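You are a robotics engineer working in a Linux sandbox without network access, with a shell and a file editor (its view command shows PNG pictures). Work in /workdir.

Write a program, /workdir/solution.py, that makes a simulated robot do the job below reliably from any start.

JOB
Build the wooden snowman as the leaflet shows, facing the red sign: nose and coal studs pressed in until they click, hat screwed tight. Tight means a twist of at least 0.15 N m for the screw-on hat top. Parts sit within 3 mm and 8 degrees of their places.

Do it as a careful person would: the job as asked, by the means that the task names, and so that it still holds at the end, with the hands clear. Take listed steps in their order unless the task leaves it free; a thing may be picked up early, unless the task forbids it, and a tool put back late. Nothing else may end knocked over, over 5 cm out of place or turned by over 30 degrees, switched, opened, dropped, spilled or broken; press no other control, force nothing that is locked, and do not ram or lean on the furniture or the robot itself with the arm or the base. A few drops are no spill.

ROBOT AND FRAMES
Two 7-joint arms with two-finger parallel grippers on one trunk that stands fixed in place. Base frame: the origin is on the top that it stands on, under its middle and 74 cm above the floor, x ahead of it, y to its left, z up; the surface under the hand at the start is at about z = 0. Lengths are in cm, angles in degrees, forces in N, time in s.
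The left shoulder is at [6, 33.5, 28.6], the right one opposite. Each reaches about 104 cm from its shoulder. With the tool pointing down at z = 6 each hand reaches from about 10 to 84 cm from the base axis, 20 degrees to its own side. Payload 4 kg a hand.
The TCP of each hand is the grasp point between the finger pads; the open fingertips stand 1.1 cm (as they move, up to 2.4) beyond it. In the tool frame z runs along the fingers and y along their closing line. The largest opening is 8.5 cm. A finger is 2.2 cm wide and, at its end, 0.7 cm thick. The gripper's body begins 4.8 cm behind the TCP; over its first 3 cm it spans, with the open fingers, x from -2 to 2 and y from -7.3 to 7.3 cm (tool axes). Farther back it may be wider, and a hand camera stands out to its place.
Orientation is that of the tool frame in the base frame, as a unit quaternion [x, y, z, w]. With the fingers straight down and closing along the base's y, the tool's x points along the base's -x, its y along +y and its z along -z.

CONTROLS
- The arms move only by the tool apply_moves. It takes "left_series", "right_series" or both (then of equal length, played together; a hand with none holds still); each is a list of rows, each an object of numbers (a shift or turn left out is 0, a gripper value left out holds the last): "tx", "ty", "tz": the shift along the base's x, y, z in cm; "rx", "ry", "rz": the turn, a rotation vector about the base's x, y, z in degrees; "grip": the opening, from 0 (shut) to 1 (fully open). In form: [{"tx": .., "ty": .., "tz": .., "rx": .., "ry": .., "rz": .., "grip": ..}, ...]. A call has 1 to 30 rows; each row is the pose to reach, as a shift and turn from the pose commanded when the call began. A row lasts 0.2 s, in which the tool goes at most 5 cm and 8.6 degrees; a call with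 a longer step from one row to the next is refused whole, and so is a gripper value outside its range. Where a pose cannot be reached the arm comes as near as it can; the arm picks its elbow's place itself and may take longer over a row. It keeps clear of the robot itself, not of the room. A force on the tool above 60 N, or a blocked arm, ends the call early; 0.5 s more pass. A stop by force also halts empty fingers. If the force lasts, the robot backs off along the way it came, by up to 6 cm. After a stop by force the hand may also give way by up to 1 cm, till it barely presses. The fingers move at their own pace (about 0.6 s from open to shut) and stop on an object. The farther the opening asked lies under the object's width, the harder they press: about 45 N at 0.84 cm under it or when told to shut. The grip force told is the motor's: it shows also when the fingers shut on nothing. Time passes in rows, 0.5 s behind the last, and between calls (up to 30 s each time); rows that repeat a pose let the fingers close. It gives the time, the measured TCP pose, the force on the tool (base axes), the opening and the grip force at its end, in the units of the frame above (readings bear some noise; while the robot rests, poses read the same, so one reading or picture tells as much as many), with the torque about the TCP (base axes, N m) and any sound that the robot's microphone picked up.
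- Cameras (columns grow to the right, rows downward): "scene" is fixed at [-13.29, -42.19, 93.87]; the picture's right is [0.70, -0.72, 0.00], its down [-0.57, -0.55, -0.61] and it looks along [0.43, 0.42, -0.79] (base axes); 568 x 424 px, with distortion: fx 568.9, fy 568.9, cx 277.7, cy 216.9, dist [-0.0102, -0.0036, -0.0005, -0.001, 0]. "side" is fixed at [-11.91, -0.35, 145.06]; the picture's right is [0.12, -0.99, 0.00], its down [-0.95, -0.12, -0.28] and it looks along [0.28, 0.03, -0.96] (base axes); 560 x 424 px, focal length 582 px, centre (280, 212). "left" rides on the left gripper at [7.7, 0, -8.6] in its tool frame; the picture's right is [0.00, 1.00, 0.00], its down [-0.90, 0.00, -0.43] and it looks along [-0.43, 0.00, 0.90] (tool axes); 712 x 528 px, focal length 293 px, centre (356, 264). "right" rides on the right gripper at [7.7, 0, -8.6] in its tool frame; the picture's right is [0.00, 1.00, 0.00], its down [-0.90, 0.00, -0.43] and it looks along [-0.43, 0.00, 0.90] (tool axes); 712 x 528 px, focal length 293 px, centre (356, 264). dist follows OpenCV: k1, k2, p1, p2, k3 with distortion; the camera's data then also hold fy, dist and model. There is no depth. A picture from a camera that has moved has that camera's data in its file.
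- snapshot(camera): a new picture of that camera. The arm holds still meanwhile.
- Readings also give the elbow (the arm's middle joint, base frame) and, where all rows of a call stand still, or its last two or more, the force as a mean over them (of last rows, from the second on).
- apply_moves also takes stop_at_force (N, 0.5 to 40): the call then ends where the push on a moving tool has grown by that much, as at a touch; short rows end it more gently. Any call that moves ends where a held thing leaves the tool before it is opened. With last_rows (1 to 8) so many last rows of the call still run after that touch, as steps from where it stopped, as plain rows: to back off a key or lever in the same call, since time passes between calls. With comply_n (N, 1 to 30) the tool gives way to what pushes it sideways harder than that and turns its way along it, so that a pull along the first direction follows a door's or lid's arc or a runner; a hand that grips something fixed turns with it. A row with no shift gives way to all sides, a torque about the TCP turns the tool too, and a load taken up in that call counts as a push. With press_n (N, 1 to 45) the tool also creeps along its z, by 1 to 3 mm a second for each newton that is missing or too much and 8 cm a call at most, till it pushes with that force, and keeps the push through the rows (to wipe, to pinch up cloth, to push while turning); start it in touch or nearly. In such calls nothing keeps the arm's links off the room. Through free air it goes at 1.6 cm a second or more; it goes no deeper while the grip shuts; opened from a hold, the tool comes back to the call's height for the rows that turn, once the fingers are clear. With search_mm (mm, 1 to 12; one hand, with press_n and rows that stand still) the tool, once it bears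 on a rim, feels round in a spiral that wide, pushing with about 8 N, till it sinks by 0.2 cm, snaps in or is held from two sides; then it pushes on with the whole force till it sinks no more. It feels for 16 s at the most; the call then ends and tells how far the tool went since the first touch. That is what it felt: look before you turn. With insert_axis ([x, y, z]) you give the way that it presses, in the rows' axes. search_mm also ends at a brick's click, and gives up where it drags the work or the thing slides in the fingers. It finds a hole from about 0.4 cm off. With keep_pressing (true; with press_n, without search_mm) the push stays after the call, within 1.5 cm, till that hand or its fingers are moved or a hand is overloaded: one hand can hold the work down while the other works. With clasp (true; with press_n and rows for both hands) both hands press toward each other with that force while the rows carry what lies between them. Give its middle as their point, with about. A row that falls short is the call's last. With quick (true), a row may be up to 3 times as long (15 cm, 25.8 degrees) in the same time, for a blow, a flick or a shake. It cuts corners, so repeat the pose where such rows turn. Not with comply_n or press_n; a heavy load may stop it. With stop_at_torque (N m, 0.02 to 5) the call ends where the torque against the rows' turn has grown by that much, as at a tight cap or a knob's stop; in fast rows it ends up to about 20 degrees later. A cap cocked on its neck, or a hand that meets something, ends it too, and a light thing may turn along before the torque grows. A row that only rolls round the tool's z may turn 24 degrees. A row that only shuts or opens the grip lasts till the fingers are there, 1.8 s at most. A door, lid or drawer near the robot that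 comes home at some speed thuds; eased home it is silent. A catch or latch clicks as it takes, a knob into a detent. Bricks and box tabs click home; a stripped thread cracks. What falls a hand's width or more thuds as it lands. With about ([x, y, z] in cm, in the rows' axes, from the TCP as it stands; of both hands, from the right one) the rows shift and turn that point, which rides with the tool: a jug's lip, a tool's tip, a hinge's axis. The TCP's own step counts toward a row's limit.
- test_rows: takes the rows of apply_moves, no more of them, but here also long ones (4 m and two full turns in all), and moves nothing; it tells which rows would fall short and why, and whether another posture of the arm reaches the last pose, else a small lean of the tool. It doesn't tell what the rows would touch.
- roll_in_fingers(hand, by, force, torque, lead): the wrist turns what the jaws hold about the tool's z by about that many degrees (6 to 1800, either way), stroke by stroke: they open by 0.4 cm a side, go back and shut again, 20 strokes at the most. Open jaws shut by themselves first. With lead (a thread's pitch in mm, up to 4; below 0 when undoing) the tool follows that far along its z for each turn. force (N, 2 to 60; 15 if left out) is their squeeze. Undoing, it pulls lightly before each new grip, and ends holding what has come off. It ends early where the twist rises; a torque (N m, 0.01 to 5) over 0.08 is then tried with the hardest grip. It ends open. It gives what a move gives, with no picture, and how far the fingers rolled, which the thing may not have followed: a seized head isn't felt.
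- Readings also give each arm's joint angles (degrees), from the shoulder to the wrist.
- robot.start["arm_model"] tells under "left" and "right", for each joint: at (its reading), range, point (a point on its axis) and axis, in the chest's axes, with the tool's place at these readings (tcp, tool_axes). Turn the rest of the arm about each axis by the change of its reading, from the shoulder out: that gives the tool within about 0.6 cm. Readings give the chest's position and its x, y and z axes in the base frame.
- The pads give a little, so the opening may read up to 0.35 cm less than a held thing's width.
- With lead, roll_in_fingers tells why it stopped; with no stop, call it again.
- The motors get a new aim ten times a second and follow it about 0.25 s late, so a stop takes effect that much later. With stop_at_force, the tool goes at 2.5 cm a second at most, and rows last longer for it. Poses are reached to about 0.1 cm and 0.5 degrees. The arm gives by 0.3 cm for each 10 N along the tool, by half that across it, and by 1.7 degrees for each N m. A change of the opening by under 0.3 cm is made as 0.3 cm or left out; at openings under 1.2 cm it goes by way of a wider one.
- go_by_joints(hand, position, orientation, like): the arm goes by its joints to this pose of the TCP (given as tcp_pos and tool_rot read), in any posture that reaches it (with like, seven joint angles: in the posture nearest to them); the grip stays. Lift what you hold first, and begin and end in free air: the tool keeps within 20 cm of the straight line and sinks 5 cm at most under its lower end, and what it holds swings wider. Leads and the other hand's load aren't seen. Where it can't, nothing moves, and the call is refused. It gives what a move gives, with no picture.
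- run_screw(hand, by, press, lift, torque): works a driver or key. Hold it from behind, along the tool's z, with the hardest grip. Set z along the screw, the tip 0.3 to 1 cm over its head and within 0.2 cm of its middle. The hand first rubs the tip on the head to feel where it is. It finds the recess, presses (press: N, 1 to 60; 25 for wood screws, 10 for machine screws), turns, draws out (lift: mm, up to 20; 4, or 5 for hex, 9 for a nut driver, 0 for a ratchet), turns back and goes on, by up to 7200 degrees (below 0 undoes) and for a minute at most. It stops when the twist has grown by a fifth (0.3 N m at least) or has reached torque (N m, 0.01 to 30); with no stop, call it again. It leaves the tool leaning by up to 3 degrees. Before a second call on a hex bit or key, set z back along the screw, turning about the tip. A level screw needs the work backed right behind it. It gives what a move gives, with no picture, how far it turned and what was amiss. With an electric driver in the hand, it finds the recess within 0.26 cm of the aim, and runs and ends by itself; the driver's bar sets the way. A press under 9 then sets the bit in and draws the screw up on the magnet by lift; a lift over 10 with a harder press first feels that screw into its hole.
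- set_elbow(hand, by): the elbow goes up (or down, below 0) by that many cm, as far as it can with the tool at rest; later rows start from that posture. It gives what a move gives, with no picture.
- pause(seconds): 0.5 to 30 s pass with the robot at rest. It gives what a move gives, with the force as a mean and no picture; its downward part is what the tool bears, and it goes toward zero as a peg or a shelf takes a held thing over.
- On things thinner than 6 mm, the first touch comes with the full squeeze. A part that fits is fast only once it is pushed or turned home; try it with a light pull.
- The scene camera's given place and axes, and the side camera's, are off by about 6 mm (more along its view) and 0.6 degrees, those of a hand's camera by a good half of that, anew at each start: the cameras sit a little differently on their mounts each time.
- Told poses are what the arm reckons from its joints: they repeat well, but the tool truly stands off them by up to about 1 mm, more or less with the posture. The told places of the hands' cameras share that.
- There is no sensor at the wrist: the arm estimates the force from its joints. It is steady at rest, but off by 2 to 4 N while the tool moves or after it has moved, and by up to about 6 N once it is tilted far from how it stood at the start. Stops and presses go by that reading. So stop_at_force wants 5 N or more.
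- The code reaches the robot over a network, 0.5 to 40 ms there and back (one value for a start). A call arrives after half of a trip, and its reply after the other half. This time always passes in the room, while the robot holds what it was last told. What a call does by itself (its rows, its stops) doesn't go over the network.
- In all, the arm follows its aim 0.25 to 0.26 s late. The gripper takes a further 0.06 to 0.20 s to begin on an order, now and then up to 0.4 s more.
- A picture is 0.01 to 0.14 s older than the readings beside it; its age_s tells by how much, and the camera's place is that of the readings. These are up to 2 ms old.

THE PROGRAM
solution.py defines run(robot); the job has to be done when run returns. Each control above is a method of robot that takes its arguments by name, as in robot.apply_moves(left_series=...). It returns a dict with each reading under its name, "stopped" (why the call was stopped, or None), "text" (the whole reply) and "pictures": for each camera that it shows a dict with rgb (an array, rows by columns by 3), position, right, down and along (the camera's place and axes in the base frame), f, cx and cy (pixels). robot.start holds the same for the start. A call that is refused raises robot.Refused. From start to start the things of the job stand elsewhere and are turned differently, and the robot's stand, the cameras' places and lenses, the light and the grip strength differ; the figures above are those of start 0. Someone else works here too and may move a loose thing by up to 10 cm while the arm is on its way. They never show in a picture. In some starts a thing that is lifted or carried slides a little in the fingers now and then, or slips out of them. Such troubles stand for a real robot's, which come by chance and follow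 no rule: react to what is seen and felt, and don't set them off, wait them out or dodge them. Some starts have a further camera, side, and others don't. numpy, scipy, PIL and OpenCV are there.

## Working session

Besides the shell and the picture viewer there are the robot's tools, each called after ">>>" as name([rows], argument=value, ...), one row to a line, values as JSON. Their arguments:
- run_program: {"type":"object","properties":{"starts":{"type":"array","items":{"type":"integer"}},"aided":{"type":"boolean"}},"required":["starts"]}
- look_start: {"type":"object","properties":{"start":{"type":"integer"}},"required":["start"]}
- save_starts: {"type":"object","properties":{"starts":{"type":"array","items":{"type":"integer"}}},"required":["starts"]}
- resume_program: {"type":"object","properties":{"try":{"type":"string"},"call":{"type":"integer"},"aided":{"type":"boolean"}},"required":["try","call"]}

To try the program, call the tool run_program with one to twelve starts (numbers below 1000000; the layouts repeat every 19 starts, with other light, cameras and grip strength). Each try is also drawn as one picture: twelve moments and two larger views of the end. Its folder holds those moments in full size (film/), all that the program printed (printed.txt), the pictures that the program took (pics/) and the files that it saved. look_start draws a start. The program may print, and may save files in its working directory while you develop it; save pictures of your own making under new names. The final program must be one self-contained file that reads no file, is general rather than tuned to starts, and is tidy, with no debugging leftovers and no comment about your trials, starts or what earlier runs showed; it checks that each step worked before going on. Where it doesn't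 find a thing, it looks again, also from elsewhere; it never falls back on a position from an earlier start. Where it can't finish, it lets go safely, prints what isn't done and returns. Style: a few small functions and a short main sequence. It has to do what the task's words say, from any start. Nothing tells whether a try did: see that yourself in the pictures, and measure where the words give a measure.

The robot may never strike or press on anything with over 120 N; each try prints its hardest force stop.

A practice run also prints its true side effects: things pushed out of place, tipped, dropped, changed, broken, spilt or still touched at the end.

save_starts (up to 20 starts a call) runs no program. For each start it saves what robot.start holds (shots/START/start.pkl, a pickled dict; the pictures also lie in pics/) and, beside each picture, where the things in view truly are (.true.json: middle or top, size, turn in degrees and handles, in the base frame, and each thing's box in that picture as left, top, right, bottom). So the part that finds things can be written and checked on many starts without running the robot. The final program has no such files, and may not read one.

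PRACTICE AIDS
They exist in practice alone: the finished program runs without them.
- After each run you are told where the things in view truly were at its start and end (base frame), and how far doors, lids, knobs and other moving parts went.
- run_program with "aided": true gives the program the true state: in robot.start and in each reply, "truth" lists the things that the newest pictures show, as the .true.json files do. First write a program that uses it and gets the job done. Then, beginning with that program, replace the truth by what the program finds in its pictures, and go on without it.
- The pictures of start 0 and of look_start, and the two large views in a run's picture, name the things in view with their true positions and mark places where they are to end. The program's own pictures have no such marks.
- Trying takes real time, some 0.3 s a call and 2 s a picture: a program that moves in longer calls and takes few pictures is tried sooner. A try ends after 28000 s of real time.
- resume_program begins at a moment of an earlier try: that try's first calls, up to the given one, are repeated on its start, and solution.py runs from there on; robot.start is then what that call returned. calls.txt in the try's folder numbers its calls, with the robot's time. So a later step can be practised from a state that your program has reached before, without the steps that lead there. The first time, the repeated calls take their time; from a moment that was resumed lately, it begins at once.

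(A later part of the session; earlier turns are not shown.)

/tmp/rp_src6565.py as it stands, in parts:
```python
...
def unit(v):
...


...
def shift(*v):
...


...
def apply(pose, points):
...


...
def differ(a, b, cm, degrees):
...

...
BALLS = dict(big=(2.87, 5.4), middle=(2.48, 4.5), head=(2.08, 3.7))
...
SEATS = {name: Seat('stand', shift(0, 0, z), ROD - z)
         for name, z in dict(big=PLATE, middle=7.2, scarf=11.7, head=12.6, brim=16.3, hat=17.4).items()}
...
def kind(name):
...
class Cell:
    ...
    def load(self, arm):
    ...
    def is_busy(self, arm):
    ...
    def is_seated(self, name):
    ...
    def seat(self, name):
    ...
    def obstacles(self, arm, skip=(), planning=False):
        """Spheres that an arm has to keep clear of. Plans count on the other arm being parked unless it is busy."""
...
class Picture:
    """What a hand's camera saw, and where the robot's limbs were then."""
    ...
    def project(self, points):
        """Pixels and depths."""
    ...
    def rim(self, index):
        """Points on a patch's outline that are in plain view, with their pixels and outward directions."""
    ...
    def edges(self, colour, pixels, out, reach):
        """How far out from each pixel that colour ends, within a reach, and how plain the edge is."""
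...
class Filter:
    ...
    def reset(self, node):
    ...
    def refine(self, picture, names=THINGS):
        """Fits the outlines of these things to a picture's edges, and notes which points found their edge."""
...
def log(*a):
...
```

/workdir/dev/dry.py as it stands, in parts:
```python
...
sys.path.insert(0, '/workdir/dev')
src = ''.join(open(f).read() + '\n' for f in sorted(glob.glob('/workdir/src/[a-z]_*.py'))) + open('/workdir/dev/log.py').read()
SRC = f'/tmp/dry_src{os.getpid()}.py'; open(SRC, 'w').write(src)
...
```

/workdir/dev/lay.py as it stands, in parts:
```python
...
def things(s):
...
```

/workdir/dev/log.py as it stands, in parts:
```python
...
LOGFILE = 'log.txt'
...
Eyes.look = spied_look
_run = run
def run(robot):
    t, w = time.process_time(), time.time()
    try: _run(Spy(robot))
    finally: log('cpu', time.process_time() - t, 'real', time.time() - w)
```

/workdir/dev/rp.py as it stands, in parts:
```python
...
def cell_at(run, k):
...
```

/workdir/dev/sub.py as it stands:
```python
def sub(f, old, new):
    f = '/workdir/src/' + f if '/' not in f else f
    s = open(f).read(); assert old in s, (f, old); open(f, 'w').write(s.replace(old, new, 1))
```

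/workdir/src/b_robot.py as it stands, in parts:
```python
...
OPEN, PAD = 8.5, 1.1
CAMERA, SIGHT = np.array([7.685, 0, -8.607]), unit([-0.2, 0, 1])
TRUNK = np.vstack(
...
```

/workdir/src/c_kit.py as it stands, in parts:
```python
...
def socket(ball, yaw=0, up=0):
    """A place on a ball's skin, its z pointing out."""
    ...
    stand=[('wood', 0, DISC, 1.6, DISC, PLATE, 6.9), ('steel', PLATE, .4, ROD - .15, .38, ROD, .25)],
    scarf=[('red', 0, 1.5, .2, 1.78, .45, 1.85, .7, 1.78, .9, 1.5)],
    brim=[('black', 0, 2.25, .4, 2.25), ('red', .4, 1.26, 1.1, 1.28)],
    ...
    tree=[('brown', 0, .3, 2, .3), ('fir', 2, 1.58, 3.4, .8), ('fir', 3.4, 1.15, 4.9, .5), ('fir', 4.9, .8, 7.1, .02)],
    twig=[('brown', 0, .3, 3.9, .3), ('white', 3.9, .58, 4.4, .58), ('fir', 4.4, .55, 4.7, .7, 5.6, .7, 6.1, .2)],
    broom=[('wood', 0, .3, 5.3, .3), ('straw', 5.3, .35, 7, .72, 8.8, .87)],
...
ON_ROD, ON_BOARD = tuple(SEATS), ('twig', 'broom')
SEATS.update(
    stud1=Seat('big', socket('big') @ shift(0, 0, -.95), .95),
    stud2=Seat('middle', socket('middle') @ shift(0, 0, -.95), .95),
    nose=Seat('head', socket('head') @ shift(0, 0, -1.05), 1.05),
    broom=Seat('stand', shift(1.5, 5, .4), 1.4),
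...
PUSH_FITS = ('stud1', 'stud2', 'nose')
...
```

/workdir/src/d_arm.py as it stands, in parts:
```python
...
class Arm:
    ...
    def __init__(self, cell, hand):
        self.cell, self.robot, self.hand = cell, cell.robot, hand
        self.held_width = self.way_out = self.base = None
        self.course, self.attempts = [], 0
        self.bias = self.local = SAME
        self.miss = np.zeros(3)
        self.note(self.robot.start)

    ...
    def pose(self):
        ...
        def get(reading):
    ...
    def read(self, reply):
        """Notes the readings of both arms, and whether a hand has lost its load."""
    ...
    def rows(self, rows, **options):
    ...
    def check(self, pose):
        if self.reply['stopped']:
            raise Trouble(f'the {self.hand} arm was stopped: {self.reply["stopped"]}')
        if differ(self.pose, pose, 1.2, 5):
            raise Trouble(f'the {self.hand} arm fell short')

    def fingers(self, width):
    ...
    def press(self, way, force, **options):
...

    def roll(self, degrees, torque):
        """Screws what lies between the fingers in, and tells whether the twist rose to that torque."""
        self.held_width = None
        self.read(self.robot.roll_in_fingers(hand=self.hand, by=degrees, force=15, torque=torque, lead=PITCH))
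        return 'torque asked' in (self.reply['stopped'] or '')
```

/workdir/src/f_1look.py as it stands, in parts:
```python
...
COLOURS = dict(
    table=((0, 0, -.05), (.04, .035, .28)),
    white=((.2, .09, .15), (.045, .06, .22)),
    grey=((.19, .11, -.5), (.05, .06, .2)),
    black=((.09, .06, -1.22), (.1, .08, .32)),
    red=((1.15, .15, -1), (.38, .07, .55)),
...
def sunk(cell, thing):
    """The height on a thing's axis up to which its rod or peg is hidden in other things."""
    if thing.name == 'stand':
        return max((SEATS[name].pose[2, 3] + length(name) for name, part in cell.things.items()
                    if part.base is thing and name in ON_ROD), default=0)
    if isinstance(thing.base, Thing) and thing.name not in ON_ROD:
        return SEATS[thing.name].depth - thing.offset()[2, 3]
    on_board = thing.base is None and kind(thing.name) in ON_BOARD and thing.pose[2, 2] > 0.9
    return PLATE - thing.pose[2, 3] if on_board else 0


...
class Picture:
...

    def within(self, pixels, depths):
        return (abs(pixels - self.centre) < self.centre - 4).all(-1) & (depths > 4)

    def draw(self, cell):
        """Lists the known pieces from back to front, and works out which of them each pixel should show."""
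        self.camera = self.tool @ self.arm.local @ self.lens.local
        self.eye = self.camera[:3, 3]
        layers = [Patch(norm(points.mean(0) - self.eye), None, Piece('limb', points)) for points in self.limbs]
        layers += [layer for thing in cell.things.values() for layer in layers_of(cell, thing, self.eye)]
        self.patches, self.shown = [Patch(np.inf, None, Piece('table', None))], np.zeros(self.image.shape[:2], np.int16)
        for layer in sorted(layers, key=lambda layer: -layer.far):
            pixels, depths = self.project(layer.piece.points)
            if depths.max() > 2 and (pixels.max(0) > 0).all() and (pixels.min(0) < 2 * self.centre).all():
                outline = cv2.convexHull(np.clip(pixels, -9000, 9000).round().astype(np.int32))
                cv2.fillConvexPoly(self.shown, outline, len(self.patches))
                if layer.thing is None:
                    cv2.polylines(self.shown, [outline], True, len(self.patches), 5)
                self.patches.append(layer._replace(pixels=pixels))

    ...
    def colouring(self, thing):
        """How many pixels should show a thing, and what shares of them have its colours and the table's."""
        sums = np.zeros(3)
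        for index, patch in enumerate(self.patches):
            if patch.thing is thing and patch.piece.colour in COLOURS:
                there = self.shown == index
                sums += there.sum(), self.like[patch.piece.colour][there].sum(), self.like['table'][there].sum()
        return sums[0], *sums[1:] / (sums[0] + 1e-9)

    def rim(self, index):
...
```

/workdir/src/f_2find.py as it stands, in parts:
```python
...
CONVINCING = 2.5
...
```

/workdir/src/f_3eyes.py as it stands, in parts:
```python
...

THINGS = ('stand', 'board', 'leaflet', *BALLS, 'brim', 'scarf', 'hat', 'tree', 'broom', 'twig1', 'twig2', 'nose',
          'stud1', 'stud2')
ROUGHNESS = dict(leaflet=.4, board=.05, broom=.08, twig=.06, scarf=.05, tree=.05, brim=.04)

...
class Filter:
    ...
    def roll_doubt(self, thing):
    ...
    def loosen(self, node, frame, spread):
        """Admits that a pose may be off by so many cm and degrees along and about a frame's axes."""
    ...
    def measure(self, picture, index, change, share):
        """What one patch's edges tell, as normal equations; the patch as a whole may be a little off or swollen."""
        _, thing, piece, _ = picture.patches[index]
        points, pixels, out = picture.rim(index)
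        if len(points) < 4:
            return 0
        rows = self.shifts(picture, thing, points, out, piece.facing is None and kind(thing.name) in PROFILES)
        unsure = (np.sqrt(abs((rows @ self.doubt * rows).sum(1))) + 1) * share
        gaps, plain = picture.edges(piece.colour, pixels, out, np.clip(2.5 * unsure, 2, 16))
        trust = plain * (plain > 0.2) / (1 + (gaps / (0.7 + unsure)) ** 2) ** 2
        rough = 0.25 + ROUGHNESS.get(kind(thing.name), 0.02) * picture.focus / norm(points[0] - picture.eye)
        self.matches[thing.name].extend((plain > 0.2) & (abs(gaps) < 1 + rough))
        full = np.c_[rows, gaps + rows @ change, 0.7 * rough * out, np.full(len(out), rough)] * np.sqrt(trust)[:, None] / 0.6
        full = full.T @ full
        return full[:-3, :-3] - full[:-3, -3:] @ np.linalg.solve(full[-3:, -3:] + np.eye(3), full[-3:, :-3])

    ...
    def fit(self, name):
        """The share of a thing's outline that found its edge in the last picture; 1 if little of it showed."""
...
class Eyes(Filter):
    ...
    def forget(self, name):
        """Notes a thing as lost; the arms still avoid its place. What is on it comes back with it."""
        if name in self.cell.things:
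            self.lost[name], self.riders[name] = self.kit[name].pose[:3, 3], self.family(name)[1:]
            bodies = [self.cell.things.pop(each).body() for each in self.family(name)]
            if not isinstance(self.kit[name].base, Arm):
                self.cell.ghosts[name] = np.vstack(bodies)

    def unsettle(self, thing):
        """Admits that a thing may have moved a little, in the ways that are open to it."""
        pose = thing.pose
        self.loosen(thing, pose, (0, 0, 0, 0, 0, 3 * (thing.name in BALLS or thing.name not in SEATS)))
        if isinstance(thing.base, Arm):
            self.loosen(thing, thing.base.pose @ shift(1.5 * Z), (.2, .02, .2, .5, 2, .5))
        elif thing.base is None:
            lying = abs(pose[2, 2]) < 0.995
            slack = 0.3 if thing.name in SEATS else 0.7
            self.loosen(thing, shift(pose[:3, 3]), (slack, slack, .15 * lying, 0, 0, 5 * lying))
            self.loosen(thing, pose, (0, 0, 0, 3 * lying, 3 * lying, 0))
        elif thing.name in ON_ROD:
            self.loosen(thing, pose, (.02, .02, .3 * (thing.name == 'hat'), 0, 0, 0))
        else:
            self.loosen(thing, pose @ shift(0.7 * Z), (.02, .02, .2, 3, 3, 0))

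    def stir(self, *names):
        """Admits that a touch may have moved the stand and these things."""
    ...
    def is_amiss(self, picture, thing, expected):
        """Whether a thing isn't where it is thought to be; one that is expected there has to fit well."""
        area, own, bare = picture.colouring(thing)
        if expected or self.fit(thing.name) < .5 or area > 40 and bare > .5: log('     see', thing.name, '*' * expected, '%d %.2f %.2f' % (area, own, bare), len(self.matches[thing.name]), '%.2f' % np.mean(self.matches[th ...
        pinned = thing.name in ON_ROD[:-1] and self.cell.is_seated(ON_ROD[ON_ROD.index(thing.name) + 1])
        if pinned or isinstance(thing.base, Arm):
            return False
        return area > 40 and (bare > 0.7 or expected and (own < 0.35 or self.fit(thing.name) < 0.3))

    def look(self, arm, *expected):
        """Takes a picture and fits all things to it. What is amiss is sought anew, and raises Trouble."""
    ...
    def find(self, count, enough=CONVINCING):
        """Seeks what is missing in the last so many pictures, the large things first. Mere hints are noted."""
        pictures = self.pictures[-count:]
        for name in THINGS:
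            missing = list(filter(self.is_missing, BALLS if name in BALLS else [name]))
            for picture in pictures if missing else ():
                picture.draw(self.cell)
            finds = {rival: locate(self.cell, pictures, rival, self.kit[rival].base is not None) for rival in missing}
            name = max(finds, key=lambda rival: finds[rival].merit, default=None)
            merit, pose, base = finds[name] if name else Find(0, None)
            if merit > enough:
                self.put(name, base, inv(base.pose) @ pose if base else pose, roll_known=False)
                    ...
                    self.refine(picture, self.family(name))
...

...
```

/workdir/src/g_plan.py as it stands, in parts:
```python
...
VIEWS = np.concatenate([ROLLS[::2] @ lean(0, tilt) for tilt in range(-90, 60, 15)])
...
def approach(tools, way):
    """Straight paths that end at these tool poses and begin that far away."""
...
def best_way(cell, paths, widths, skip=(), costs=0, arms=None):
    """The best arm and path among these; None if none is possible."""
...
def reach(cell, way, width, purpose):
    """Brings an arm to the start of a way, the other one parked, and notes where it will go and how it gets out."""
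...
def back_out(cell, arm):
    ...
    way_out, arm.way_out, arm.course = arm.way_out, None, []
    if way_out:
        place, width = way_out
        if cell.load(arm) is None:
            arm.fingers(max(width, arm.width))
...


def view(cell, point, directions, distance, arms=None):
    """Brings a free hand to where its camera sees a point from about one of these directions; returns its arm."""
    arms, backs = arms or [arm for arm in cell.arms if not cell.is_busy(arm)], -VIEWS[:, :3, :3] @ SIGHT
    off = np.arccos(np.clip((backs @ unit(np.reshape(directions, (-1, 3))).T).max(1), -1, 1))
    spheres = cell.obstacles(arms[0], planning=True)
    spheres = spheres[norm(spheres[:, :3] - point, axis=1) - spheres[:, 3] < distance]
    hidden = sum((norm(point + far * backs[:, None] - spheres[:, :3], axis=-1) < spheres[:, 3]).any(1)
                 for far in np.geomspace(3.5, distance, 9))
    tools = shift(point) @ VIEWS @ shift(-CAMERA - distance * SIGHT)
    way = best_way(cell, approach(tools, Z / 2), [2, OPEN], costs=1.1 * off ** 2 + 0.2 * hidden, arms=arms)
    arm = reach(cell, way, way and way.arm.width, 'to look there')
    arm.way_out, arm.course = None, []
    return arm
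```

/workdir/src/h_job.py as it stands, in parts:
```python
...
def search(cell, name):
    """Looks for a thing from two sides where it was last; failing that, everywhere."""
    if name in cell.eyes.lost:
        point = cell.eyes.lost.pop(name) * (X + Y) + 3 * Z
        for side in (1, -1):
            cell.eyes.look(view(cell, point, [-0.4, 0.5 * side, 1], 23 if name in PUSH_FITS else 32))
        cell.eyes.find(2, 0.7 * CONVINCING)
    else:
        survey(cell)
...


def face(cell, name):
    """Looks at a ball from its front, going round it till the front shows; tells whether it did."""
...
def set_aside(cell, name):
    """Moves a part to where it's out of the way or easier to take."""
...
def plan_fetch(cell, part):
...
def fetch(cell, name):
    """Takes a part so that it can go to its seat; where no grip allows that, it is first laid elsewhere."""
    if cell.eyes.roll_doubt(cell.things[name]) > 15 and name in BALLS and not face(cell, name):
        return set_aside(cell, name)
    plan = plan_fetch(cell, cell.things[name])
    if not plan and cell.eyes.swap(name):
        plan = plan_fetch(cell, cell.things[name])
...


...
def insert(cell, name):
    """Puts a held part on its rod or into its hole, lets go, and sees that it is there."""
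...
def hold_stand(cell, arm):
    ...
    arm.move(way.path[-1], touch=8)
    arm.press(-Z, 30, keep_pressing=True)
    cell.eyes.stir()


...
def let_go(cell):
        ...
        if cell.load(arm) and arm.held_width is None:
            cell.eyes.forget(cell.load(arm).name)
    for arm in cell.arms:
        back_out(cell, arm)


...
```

View /tmp/a.png

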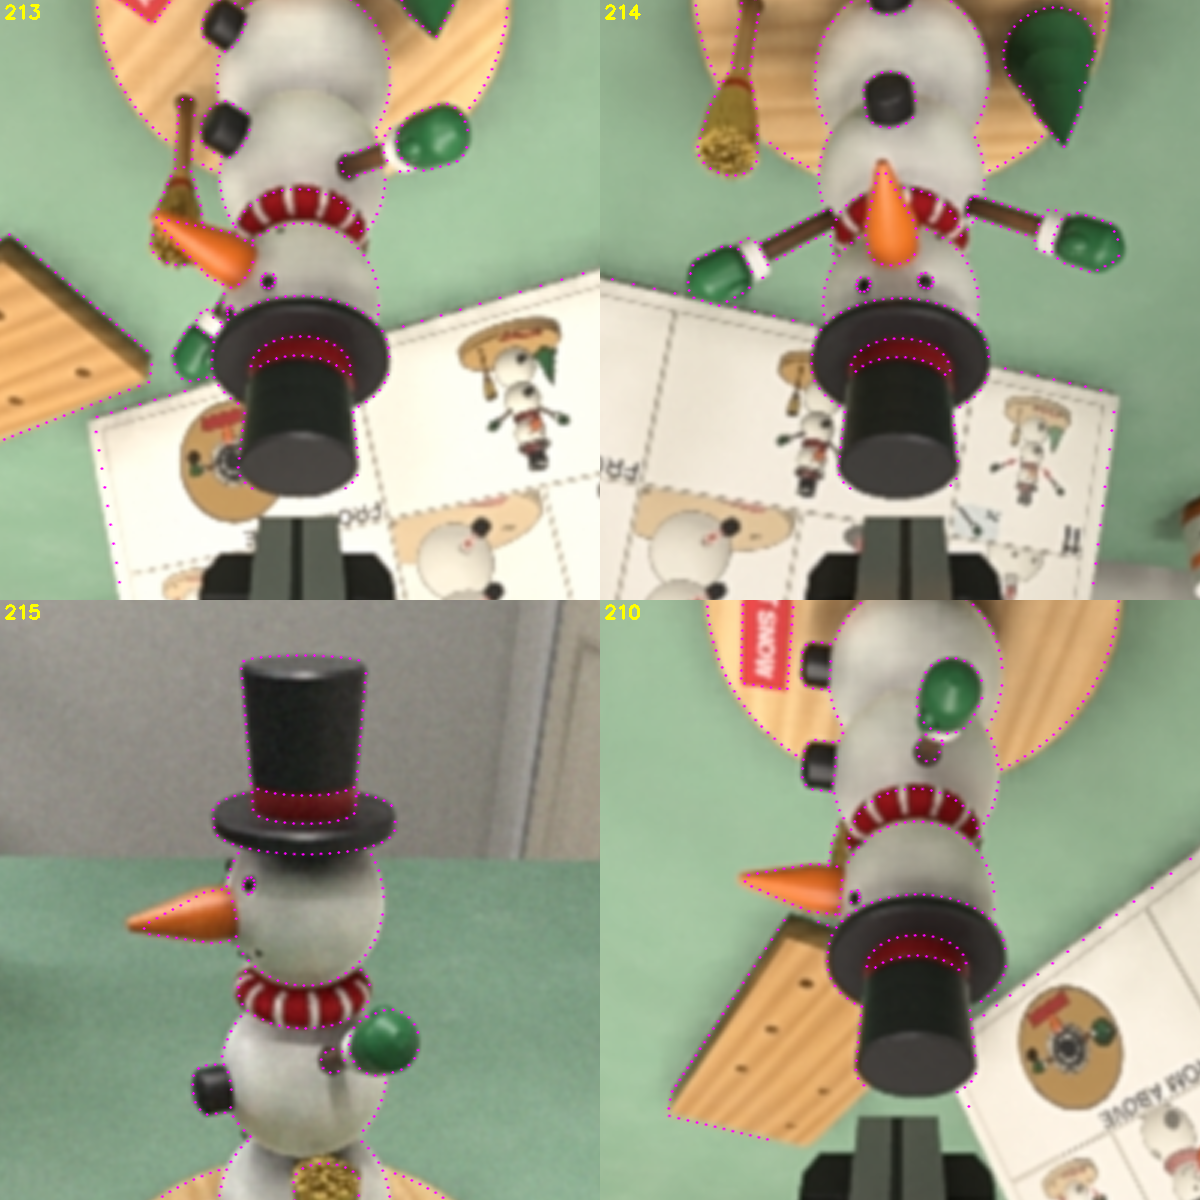

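```bash
cd /workdir/dev; cat > cal.py <<'EOF'
from rp import *
from collections import defaultdict
G=defaultdict(list)
run=sys.argv[1]
for k in map(int,sys.argv[2:]):
    cell,d,arm=cell_at(run,k)
    names=[n for n in SEATS if cell.is_seated(n)]
    for n in names:
        if n not in BALLS:
            cell.things[n].local=SEATS[n].pose; cell.eyes.reset(cell.things[n])
    pic=Picture(cell,arm,cell.eyes.lenses[arm]); cell.eyes.refine(pic,['stand',*BALLS,'hat','brim'])
    for i,p in enumerate(pic.patches):
        if p.thing and p.thing.name in names and p.thing.name not in BALLS and p.piece.facing is None:
            pts,px,out=pic.rim(i)
            if len(pts)<3: continue
            sc=pic.focus/pic.project(pts)[1]
            g,pl=pic.edges(p.piece.colour,px,out,np.clip(.3*sc,2,16))
            L=apply(inv(p.thing.pose),pts)
            for l,a,b in zip(L,g/sc,pl):
                if b>.3: G[kind(p.thing.name),p.piece.colour,round(l[2]*4)/4,round(norm(l[:2])*4)/4].append(a)
last=None
for key in sorted(G):
    if len(G[key])>5:
        if key[:2]!=last: print('\n',key[:2],end=' '); last=key[:2]
        print('z%.2f r%.2f %+.2f(%d)'%(key[2],key[3],np.median(G[key]),len(G[key])),end=' | ')
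EOF
OMP_NUM_THREADS=1 python cal.py 021:202 161 162 163 164 165 166 168 186 194 195 201 203 204 210 211 212 213 214 215 216 217 218
```

```text
 ('brim', 'black') z0.00 r2.25 -0.01(544) | z0.25 r2.25 +0.03(34) | z0.50 r2.25 +0.02(268) | 
 ('brim', 'red') z0.50 r1.25 -0.02(314) | z0.75 r1.25 +0.04(22) | z1.00 r1.25 -0.09(19) | 
 ('broom', 'straw') z5.25 r0.25 -0.04(25) | z5.50 r0.50 +0.01(12) | z5.75 r0.50 +0.04(8) | z6.00 r0.50 +0.01(15) | z6.25 r0.50 -0.00(10) | z6.50 r0.50 +0.02(11) | z6.75 r0.75 +0.04(12) | z7.00 r0.75 +0.03(28) | z7.25 r0.75 +0.03(16) | z7.50 r0.75 +0.01(12) | z7.75 r0.75 +0.03(13) | z8.00 r0.75 +0.01(9) | z8.25 r0.75 +0.05(13) | z8.50 r0.75 +0.01(11) | z8.75 r0.75 -0.04(123) | 
 ('broom', 'wood') z1.50 r0.25 +0.14(38) | z1.75 r0.25 +0.11(10) | z2.00 r0.25 +0.00(12) | z2.50 r0.25 -0.02(9) | z3.25 r0.25 -0.02(7) | z4.25 r0.25 +0.04(6) | z4.50 r0.25 +0.04(6) | 
 ('hat', 'black') z0.00 r1.25 +0.04(248) | z0.25 r1.25 +0.01(19) | z0.50 r1.25 +0.02(29) | z0.75 r1.25 +0.02(37) | z1.00 r1.25 +0.02(42) | z1.25 r1.25 +0.02(38) | z1.50 r1.25 +0.03(40) | z1.75 r1.25 +0.03(20) | z1.75 r1.50 +0.03(19) | z2.00 r1.50 +0.04(42) | z2.25 r1.50 +0.02(40) | z2.50 r1.50 -0.07(319) | 
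 ('nose', 'orange') z1.00 r0.50 +0.11(72) | z1.25 r0.50 +0.02(50) | z1.50 r0.50 +0.01(56) | z1.75 r0.50 +0.01(58) | z2.00 r0.50 -0.01(65) | z2.25 r0.50 +0.01(58) | z2.50 r0.50 -0.01(58) | z2.75 r0.25 +0.04(41) | z2.75 r0.50 +0.03(19) | z3.00 r0.25 +0.05(59) | z3.25 r0.25 +0.01(58) | z3.50 r0.00 +0.05(43) | z3.50 r0.25 +0.01(33) | 
 ('nose', 'wood') z1.00 r0.25 +0.08(43) | 
 ('scarf', 'red') z0.00 r1.50 +0.05(64) | z0.25 r1.75 +0.05(326) | z0.50 r1.75 +0.05(125) | z0.75 r1.75 +0.03(41) | 
 ('stud', 'black') z1.00 r0.75 +0.12(175) | z1.25 r0.75 -0.01(97) | z1.50 r0.75 -0.01(92) | z1.75 r0.75 -0.11(112) | z2.00 r0.50 -0.17(245) | 
 ('stud', 'wood') z1.00 r0.25 -0.11(39) | 
 ('tree', 'fir') z2.00 r1.50 +0.03(195) | z3.50 r1.25 +0.14(18) | z5.00 r0.75 +0.03(31) | z5.25 r0.75 +0.02(7) | z6.00 r0.50 +0.06(8) | z6.75 r0.25 +0.07(6) | z7.00 r0.00 +0.04(7) | 
 ('twig', 'brown') z1.50 r0.25 +0.10(59) | z1.75 r0.25 +0.03(18) | z2.00 r0.25 +0.04(15) | z2.25 r0.25 -0.05(15) | z2.50 r0.25 +0.06(14) | z2.75 r0.25 +0.03(15) | z3.00 r0.25 -0.01(14) | z3.25 r0.25 -0.04(11) | z3.50 r0.25 +0.09(8) | 
 ('twig', 'fir') z4.50 r0.50 +0.04(45) | z4.50 r0.75 +0.03(6) | z4.75 r0.75 +0.00(97) | z5.00 r0.75 +0.05(27) | z5.25 r0.75 +0.07(22) | z5.50 r0.75 +0.07(114) | z5.75 r0.50 +0.09(23) | z6.00 r0.25 -0.01(26) | 
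 ('twig', 'white') z4.00 r0.50 -0.02(70) | z4.50 r0.50 -0.09(8) | 
```

```bash
cd /workdir; cat > /tmp/e.py <<'EOF'
import sys; sys.path.insert(0,'dev')
from sub import sub
# kit
sub('c_kit.py', "socket('big') @ shift(0, 0, -.95), .95)", "socket('big') @ shift(0, 0, -1.03), 1.03)")
sub('c_kit.py', "socket('middle') @ shift(0, 0, -.95), .95)", "socket('middle') @ shift(0, 0, -1.03), 1.03)")
sub('c_kit.py', "shift(0, 0, -1.05), 1.05)", "shift(0, 0, -1.03), 1.03)")
sub('c_kit.py', "('red', 0, 1.5, .2, 1.78, .45, 1.85, .7, 1.78, .9, 1.5)", "('red', 0, 1.52, .2, 1.82, .45, 1.89, .7, 1.82, .9, 1.52)")
sub('c_kit.py', "4.7, .7, 5.6, .7, 6.1, .2)", "4.7, .7, 5.2, .76, 5.7, .7, 6.1, .2)")
# holder
sub('d_arm.py', '''    def roll(self''', '''    def lean_on(self, force):
        """Presses straight down, and keeps that up till ease is called."""
        self.leaning = True
        self.press(-Z, force, keep_pressing=True)

    def ease(self):
        if self.leaning:
            self.leaning = False
            self.rows([{'tz': 0.8}, {'tz': 1.6}, {'tz': 1.6}])

    def roll(self''')
sub('d_arm.py', "self.course, self.attempts = [], 0", "self.course, self.attempts, self.leaning = [], 0, False")
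sub('h_job.py', "arm.press(-Z, 30, keep_pressing=True)", "arm.lean_on(30)")
sub('g_plan.py', '''    if way_out:
        place, width = way_out
''', '''    arm.ease()
    if way_out:
        place, width = way_out
''')
sub('d_arm.py', "differ(self.pose, pose, 1.2, 5)", "differ(self.pose, pose, 1.6, 5)")
# view
s=open('src/g_plan.py').read(); a=s.index('def view(')
s=s[:a]+'''def view(cell, point, directions, distance, arms=None):
    """Brings a free hand to where its camera sees a point from about one of these directions; returns its arm.

    Where it is better, the camera looks between the open fingers.
    """
    arms, between_fingers = arms or [arm for arm in cell.arms if not cell.is_busy(arm)], np.repeat([0, 1], len(VIEWS))
    tools = shift(point) @ np.r_[VIEWS, VIEWS] @ shift(-CAMERA - distance * SIGHTS[between_fingers])
    backs = unit(tools[:, :3] @ [*CAMERA, 1] - point)
    off = np.arccos(np.clip((backs @ unit(np.reshape(directions, (-1, 3))).T).max(1), -1, 1))
    spheres = cell.obstacles(arms[0], planning=True)
    spheres = spheres[norm(spheres[:, :3] - point, axis=1) - spheres[:, 3] < distance]
    hidden = sum((norm(point + far * backs[:, None] - spheres[:, :3], axis=-1) < spheres[:, 3]).any(1)
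                 for far in np.geomspace(3.5, distance, 9))
    costs = 1.1 * off ** 2 + 0.2 * hidden + 0.15 * between_fingers
    way = best_way(cell, approach(tools, Z / 2), [2, OPEN], costs=costs, arms=arms)
    arm = reach(cell, way, way and (OPEN if between_fingers[way.index] else way.arm.width), 'to look there')
    arm.way_out, arm.course = None, []
    return arm
'''
open('src/g_plan.py','w').write(s)
sub('b_robot.py', "CAMERA, SIGHT = np.array([7.685, 0, -8.607]), unit([-0.2, 0, 1])", "CAMERA, SIGHTS = np.array([7.685, 0, -8.607]), unit([[-0.2, 0, 1], [-0.62, 0, 1]])")
sub('h_job.py', '''    if cell.eyes.roll_doubt(cell.things[name]) > 15 and name in BALLS and not face(cell, name):
        return set_aside(cell, name)
    plan = plan_fetch(cell, cell.things[name])
''', '''    known = name not in BALLS or cell.eyes.roll_doubt(cell.things[name]) < 15 or face(cell, name)
    plan = (known or cell.setbacks[name] > 3) and plan_fetch(cell, cell.things[name])
''')
# pictures
sub('f_1look.py', '''            pixels, depths = self.project(layer.piece.points)
            if depths.max() > 2 and (pixels.max(0) > 0).all() and (pixels.min(0) < 2 * self.centre).all():
''', '''            piece = layer.piece._replace(points=self.in_front(layer.piece.points))
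            pixels = self.project(piece.points)[0]
            if len(pixels) and (pixels.max(0) > 0).all() and (pixels.min(0) < 2 * self.centre).all():
''')
sub('f_1look.py', "self.patches.append(layer._replace(pixels=pixels))", "self.patches.append(layer._replace(piece=piece, pixels=pixels))")
sub('f_1look.py', '''    def within(self, pixels, depths):
        return (abs(pixels - self.centre) < self.centre - 4).all(-1) & (depths > 4)
''', '''    def within(self, pixels, depths):
        return (abs(pixels - self.centre) < self.centre - 4).all(-1) & (depths > 7)

    def in_front(self, points):
        """A convex piece without what lies behind the camera."""
        depths = (points - self.eye) @ self.camera[:3, 2] - 1.5
        front = depths > 0
        shares = depths[front, None, None] / (depths[front, None, None] - depths[~front, None])
        return np.r_[points[front], (points[front, None] + shares * (points[~front] - points[front, None])).reshape(-1, 3)]
''')
sub('f_1look.py', '''        """How many pixels should show a thing, and what shares of them have its colours and the table's."""
        sums = np.zeros(3)
        for index, patch in enumerate(self.patches):
            if patch.thing is thing and patch.piece.colour in COLOURS:
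                there = self.shown == index
                sums += there.sum(), self.like[patch.piece.colour][there].sum(), self.like['table'][there].sum()
        return sums[0], *sums[1:] / (sums[0] + 1e-9)
''', '''        """Whether enough of a thing should show to judge it, and what shares of that have its colours and the table's."""
        area = whole = own = bare = 1e-9
        for index, patch in enumerate(self.patches):
            if patch.thing is thing and patch.piece.colour in COLOURS:
                there = self.shown == index
                area, whole = area + there.sum(), whole + cv2.contourArea(cv2.convexHull(patch.pixels.astype(np.float32)))
                own, bare = own + self.like[patch.piece.colour][there].sum(), bare + self.like['table'][there].sum()
        return area > 30 + 0.2 * whole and norm(thing.pose[:3, 3] - self.eye) > 9, own / area, bare / area
''')
sub('f_1look.py', '''    if isinstance(thing.base, Thing) and thing.name not in ON_ROD:
        return SEATS[thing.name].depth - thing.offset()[2, 3]
''', '''    if thing.base and thing.name not in ON_ROD and SEATS[thing.name].base in cell.things:
        offset = (inv(cell.seat(thing.name)) @ thing.pose)[:3, 3]
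        return (SEATS[thing.name].depth - offset[2]) * (norm(offset[:2]) < 0.6)
''')
sub('f_3eyes.py', '''        area, own, bare = picture.colouring(thing)
        if expected or self.fit(thing.name) < .5 or area > 40 and bare > .5: log('     see', thing.name, '*' * expected, '%d %.2f %.2f' % (area, own, bare)''', '''        shows, own, bare = picture.colouring(thing)
        if expected or self.fit(thing.name) < .5 or shows and bare > .5: log('     see', thing.name, '*' * expected, '%d %.2f %.2f' % (shows, own, bare)''')
sub('f_3eyes.py', "return area > 40 and (bare", "return shows and (bare")
sub('f_3eyes.py', '''        unsure = (np.sqrt(abs((rows @ self.doubt * rows).sum(1))) + 1) * share
        gaps, plain = picture.edges(piece.colour, pixels, out, np.clip(2.5 * unsure, 2, 16))
        trust = plain * (plain > 0.2) / (1 + (gaps / (0.7 + unsure)) ** 2) ** 2
        rough = 0.25 + ROUGHNESS.get(kind(thing.name), 0.02) * picture.focus / norm(points[0] - picture.eye)
''', '''        unsure = (np.sqrt(abs((rows @ self.doubt * rows).sum(1))) + 1) * share
        rough = 0.25 + ROUGHNESS.get(kind(thing.name), 0.02) * picture.focus / norm(points[0] - picture.eye)
        gaps, plain = picture.edges(piece.colour, pixels, out, np.clip(2.5 * unsure + rough, 2, 16))
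        trust = plain * (plain > 0.2) / (1 + (gaps / (0.4 + 0.6 * rough + unsure)) ** 2) ** 2
''')
sub('f_3eyes.py', '''        else:
            self.loosen(thing, pose @ shift(0.7 * Z), (.02, .02, .2, 3, 3, 0))
''', '''        elif thing.name not in self.cell.fastened:
            self.loosen(thing, pose @ shift(0.7 * Z), (.02, .02, .2, 2, 2, 0))
''')
sub('f_3eyes.py', '''            bodies = [self.cell''', '''            self.cell.fastened.discard(name)
            bodies = [self.cell''')
sub('f_3eyes.py', '''        for name in THINGS:
            missing''', '''        for name in THINGS[(0 if count > 2 else 2 if count > 1 else 3):]:
            missing''')
sub('f_3eyes.py', '''THINGS = ('stand', 'board', 'leaflet', *BALLS,''', '''THINGS = ('leaflet', 'board', 'stand', *BALLS,''')
sub('h_job.py', '''    if name in cell.eyes.lost:
        point = cell.eyes.lost.pop(name) * (X + Y) + 3 * Z
        for side in (1, -1):
            cell.eyes.look(view(cell, point, [-0.4, 0.5 * side, 1], 23 if name in PUSH_FITS else 32))
        cell.eyes.find(2, 0.7 * CONVINCING)
''', '''    if name in cell.eyes.lost and name in ('stand', *SEATS) and cell.setbacks[name] % 3 < 2:
        point = cell.eyes.lost[name] * (X + Y) + 3 * Z
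        for side in (1, -1):
            cell.eyes.look(view(cell, point, [-0.4, 0.5 * side, 1], 23 if name in PUSH_FITS else 32))
        del cell.eyes.lost[name]
        cell.eyes.find(2, 0.7 * CONVINCING)
''')
sub('h_job.py', '''            cell.eyes.forget(cell.load(arm).name)
''', '''            cell.eyes.forget(cell.load(arm).name)
            arm.fingers(arm.width + 1)
''')
EOF
python /tmp/e.py; grep -n "'stand'" src/f_2find.py; grep -v '^\[[0-9]*\] [0-9]*s' runs/021_start202/log.txt | grep -B9 -A3 -m1 'should be: middle' | cut -c1-200;  grep -v '^\[[0-9]*\] [0-9]*s' runs/021_start201/log.txt | grep -B7 -A3 -m1 'should be: stand' | cut -c1-200; cat dev/one.py dev/t8.py
```

```text
55:    if 'stand' in cell.things:
56:        level[norm(places[:, :2] - cell.things['stand'].pose[:2, 3], axis=1) < DISC] = PLATE
   marks [0.37 0.19 0.   0.44 0.  ]
   plan middle [24.93 27.13  0.  ] [31.86  7.01  7.37] ('left', 0.9, 'h', 2.25, 'tilt 42', 'cam', 'low') 0.6s
>> take middle
   way to the middle left 0.9 z [-0.48 -0.47 -0.74] x [ 0.53  0.52 -0.67]
[194] look 29 left middle
     refit middle 0.00
     see middle * 4958 0.19 0.81 91 0.03
   locate middle 4.1
     err hat[2.28 0.1  0.  ]0 nose[ 0.33 -0.09 -0.07]1 middle[-0.16 -0.07 -0.05]-1
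!! take not where it should be: middle
>> fetch middle
>> face middle
   way to look there left 0.52 z [ 0.61 -0.61 -0.5 ] x [ 0.35 -0.35  0.87]
   marks [0.   0.37 0.   0.18 0.25]
   way to look there left 0.94 z [-0.18  0.68 -0.71] x [ 0.18 -0.68 -0.71]
[2281] look 415 left head
     see stand  131 0.05 0.78 0 0.00
     see head * 3107 0.81 0.13 64 0.97
   locate stand 0.0
     err head[ 0.17 -0.04 -0.05]-0 twig1[-0.01  0.31 -0.05]0 twig2[-0.01  0.33 -0.05]0 nose[ 0.24  0.21 -0.01]-0 stud1[ 0.17  0.27 -0.  ]0 stud2[0.04 0.47 0.07]-1
!! face not where it should be: stand
>> search stand
   way to look there left 0.72 z [ 0.13 -0.22 -0.97] x [-0.48  0.84 -0.26]
[2284] look 416 left
from rp import *
run=sys.argv[1]; name=sys.argv[2]; ims=[]
for k in map(int,sys.argv[3:]):
    cell,d,arm=cell_at(run,k); print('look',k,d['hand'],d['expected'][:2]); at=apply(cell.things[name].pose, MIDDLE.get(kind(name),0)*Z)
    e0=errors(cell,d['reply']['truth'])
    try: cell.eyes.look(arm,*d['expected'])
    except Trouble as e: print('  !!',e)
    e1=errors(cell,d['reply']['truth'])
    for n in dict.fromkeys((name,'stand')):
        if n in e0 and n in e1: print('    ',n,e0[n][0],'%.0f'%e0[n][1],'->',e1[n][0],'%.0f'%e1[n][1],'fit %.2f'%cell.eyes.fit(n))
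    pic=cell.eyes.pictures[-1]; H=int(os.environ.get('H',90)); im=overlay(cell,pic,180//H,around(pic,at,H)).copy(); cv2.putText(im,str(k),(4,18),0,.6,(255,255,0),2); ims.append(im)
vis.save('/tmp/a.png',tiles(ims,4))
from rp import *
for run in sys.argv[1:]:
    cell,d,arm=cell_at(run,1)
    for k in range(1,7):
        d=load(run,k); cell.eyes.look(feed(cell,d))
    log=lambda *a: print(*a[1:],end=' | ')
    import rp; rp.log=log
    cell.eyes.find(6); print(); print({n:(round(float(norm(e[0])),2),round(float(e[1]))) for n,e in errors(cell,d['reply']['truth']).items()}, cell.eyes.lost)
    for n in ('stud1','nose','hat','twig1','scarf','brim'): print(locate(cell,cell.eyes.pictures[-6:],n,False).pose[:3,3])
    print()
```

```bash
cd /workdir; cat > /tmp/e.py <<'EOF'
import sys; sys.path.insert(0,'dev')
from sub import sub
sub('f_3eyes.py', '''THINGS = ('leaflet', 'board', 'stand', *BALLS,''', '''THINGS = ('stand', 'board', 'leaflet', *BALLS,''')
sub('f_3eyes.py', '''        for name in THINGS[(0 if count > 2 else 2 if count > 1 else 3):]:
''', '''        for name in [name for name in THINGS if count >= PICTURES_NEEDED.get(name, 1)]:
''')
sub('f_3eyes.py', '''ROUGHNESS =''', '''PICTURES_NEEDED = dict(stand=2, board=6, leaflet=6)
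ROUGHNESS =''')
sub('h_job.py', "name in ('stand', *SEATS) and cell.setbacks[name] % 3 < 2", "PICTURES_NEEDED.get(name, 1) <= 2 and cell.setbacks[name] % 3 < 2")
sub('dev/log.py', "_run = run\n", """_run = run
_next_step, T0 = next_step, time.time()
def next_step(cell):
    if time.time() - T0 > 3300 and LOGFILE == 'log.txt': print('DEV TIME CAP'); return None
    return _next_step(cell)
""")
EOF
python /tmp/e.py; export OMP_NUM_THREADS=1; cd dev; (H=100 python one.py 021:202 middle 190 192 198 207 209 210 29 177 | cut -c1-150 ; python one.py 021:204 big 9 16 | cut -c1-150;  python one.py 021:13 head 47 254| cut -c1-150;  python one.py 021:201 head 415 503 | cut -c1-150) & python dry.py 9 11 13; wait
```

```text
look 190 left ('middle',)
     see middle * 1 0.90 0.01 71 0.96
     middle [-0.04  0.07  0.07] 0 -> [-0.02  0.11  0.07] 1 fit 0.96
     stand [0.02 0.04 0.02] -0 -> [0.04 0.08 0.02] -0 fit 0.66
look 192 left ()
     middle [-0.05  0.11  0.07] 1 -> [-0.05  0.1   0.07] 1 fit 0.92
     stand [0.01 0.08 0.02] -0 -> [0.01 0.07 0.02] -0 fit 0.72
look 198 right ('middle',)
     see middle * 1 0.90 0.01 85 0.99
     middle [-0.06  0.04  0.07] 0 -> [-0.11  0.11  0.07] 1 fit 0.99
     stand [0.   0.   0.02] -0 -> [-0.06  0.08  0.02] 0 fit 0.72
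look 207 left ('middle',)
     see middle * 1 0.87 0.02 63 0.52
     middle [-0.03  0.02  0.07] 0 -> [0.08 0.07 0.07] 1 fit 0.52
     stand [-0.07 -0.01  0.02] 0 -> [0.04 0.04 0.02] 1 fit 1.00
look 209 left ()
     middle [0.   0.06 0.07] 0 -> [0.01 0.08 0.07] 1 fit 0.69
     stand [-0.04  0.01  0.02] 1 -> [-0.03  0.02  0.02] 1 fit 1.00
look 210 left ('big', 'middle')
     see big * 1 0.91 0.00 38 1.00
     see head * 1 0.86 0.02 31 1.00
     see brim * 1 0.84 0.02 55 1.00
     see scarf * 1 0.70 0.00 23 0.96
     see hat * 1 0.81 0.01 31 1.00
     see tree * 1 0.91 0.00 42 0.95
     see broom * 0 0.32 0.14 5 1.00
     see twig1 * 0 1.00 1.00 0 0.00
     see twig2 * 1 0.63 0.15 31 0.94
     see stud1 * 1 0.53 0.00 15 1.00
     see stud2 * 1 0.62 0.10 16 1.00
     see middle * 1 0.91 0.00 17 1.00
     see nose * 1 0.82 0.00 28 0.96
     middle [-0.4  -0.03  0.07] -3 -> [-0.06  0.15  0.07] 0 fit 1.00
     stand [-0.43 -0.08  0.02] -2 -> [-0.09  0.11  0.02] 0 fit 0.91
look 29 left ('middle',)
     refit middle 0.00
     see middle * 1 0.19 0.81 91 0.03
   locate middle 4.1
  !! not where it should be: middle
     middle [-3.57 -6.57 -0.05] -1 -> [-0.15 -0.07 -0.05] -1 fit 1.00
     stand [-0.04  0.11  0.02] -0 -> [-0.04  0.12  0.02] -0 fit 0.96
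look 177 right ('stand',)
     see stand * 1 0.98 0.00 158 0.92
     middle [-0.01  0.07  0.07] 0 -> [0.01 0.06 0.07] 0 fit 0.98
     stand [0.05 0.04 0.02] -0 -> [0.07 0.03 0.02] -0 fit 0.92
look 9 right ('big',)
     see big * 1 0.87 0.08 93 1.00
     big [ 0.03 -0.19  0.  ] -29 -> [ 0.04 -0.21  0.  ] -29 fit 1.00
     stand [ 0.09 -0.07 -0.  ] -0 -> [ 0.1  -0.09 -0.  ] -0 fit 0.96
look 16 left ('big',)
     see big * 1 0.92 0.03 85 1.00
     big [ 0.   -0.17  0.  ] 150 -> [-0.03 -0.13  0.  ] 150 fit 1.00
     stand [-0.02 -0.03  0.05] 0 -> [-0.03  0.02  0.05] 0 fit 0.87
look 47 left ('head',)
     see head * 1 0.88 0.08 63 1.00
     head [-0.14  0.06 -0.05] 1 -> [-0.15  0.07 -0.05] 1 fit 1.00
     stand [-0.05  0.1   0.01] -0 -> [-0.05  0.12  0.01] -0 fit 0.90
look 254 left ('head',)
     see head * 1 0.83 0.04 67 1.00
     head [-0.07  0.27 -0.05] -1 -> [-0.08  0.26 -0.05] -1 fit 1.00
     stand [-0.    0.13  0.01] -2 -> [-0.    0.13  0.01] -2 fit 1.00
look 415 left ('head',)
     see head * 1 0.81 0.13 64 0.97
     head [ 0.18 -0.04 -0.05] -0 -> [ 0.17 -0.04 -0.05] -0 fit 0.97
     stand [0.13 0.22 0.02] 0 -> [0.13 0.22 0.02] 0 fit 1.00
look 503 left ('head',)
     see head * 1 0.86 0.07 64 1.00
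     head [ 0.11 -0.05 -0.05] -0 -> [ 0.11 -0.04 -0.05] -0 fit 1.00
     stand [ 0.12  0.22 -0.  ] 0 -> [ 0.12  0.22 -0.  ] 0 fit 1.00
== layout 9
not done: stud1, stud2, nose, broom, tree, twig1, twig2
   sim 705 cpu 84 aside {'stand': 1, 'stud1': 4} unreach 0 trees 0 pics 77 high ['head29']
== layout 11
not done: stud1, stud2, nose, broom, tree, twig1, twig2
   sim 703 cpu 79 aside {'stand': 1, 'stud1': 4} unreach 0 trees 3 pics 77 high []
== layout 13
not done: stud1, stud2, nose, broom, tree, twig1, twig2
   sim 756 cpu 99 aside {'big': 1, 'stand': 1, 'stud1': 4} unreach 0 trees 1 pics 79 high ['head29']
```

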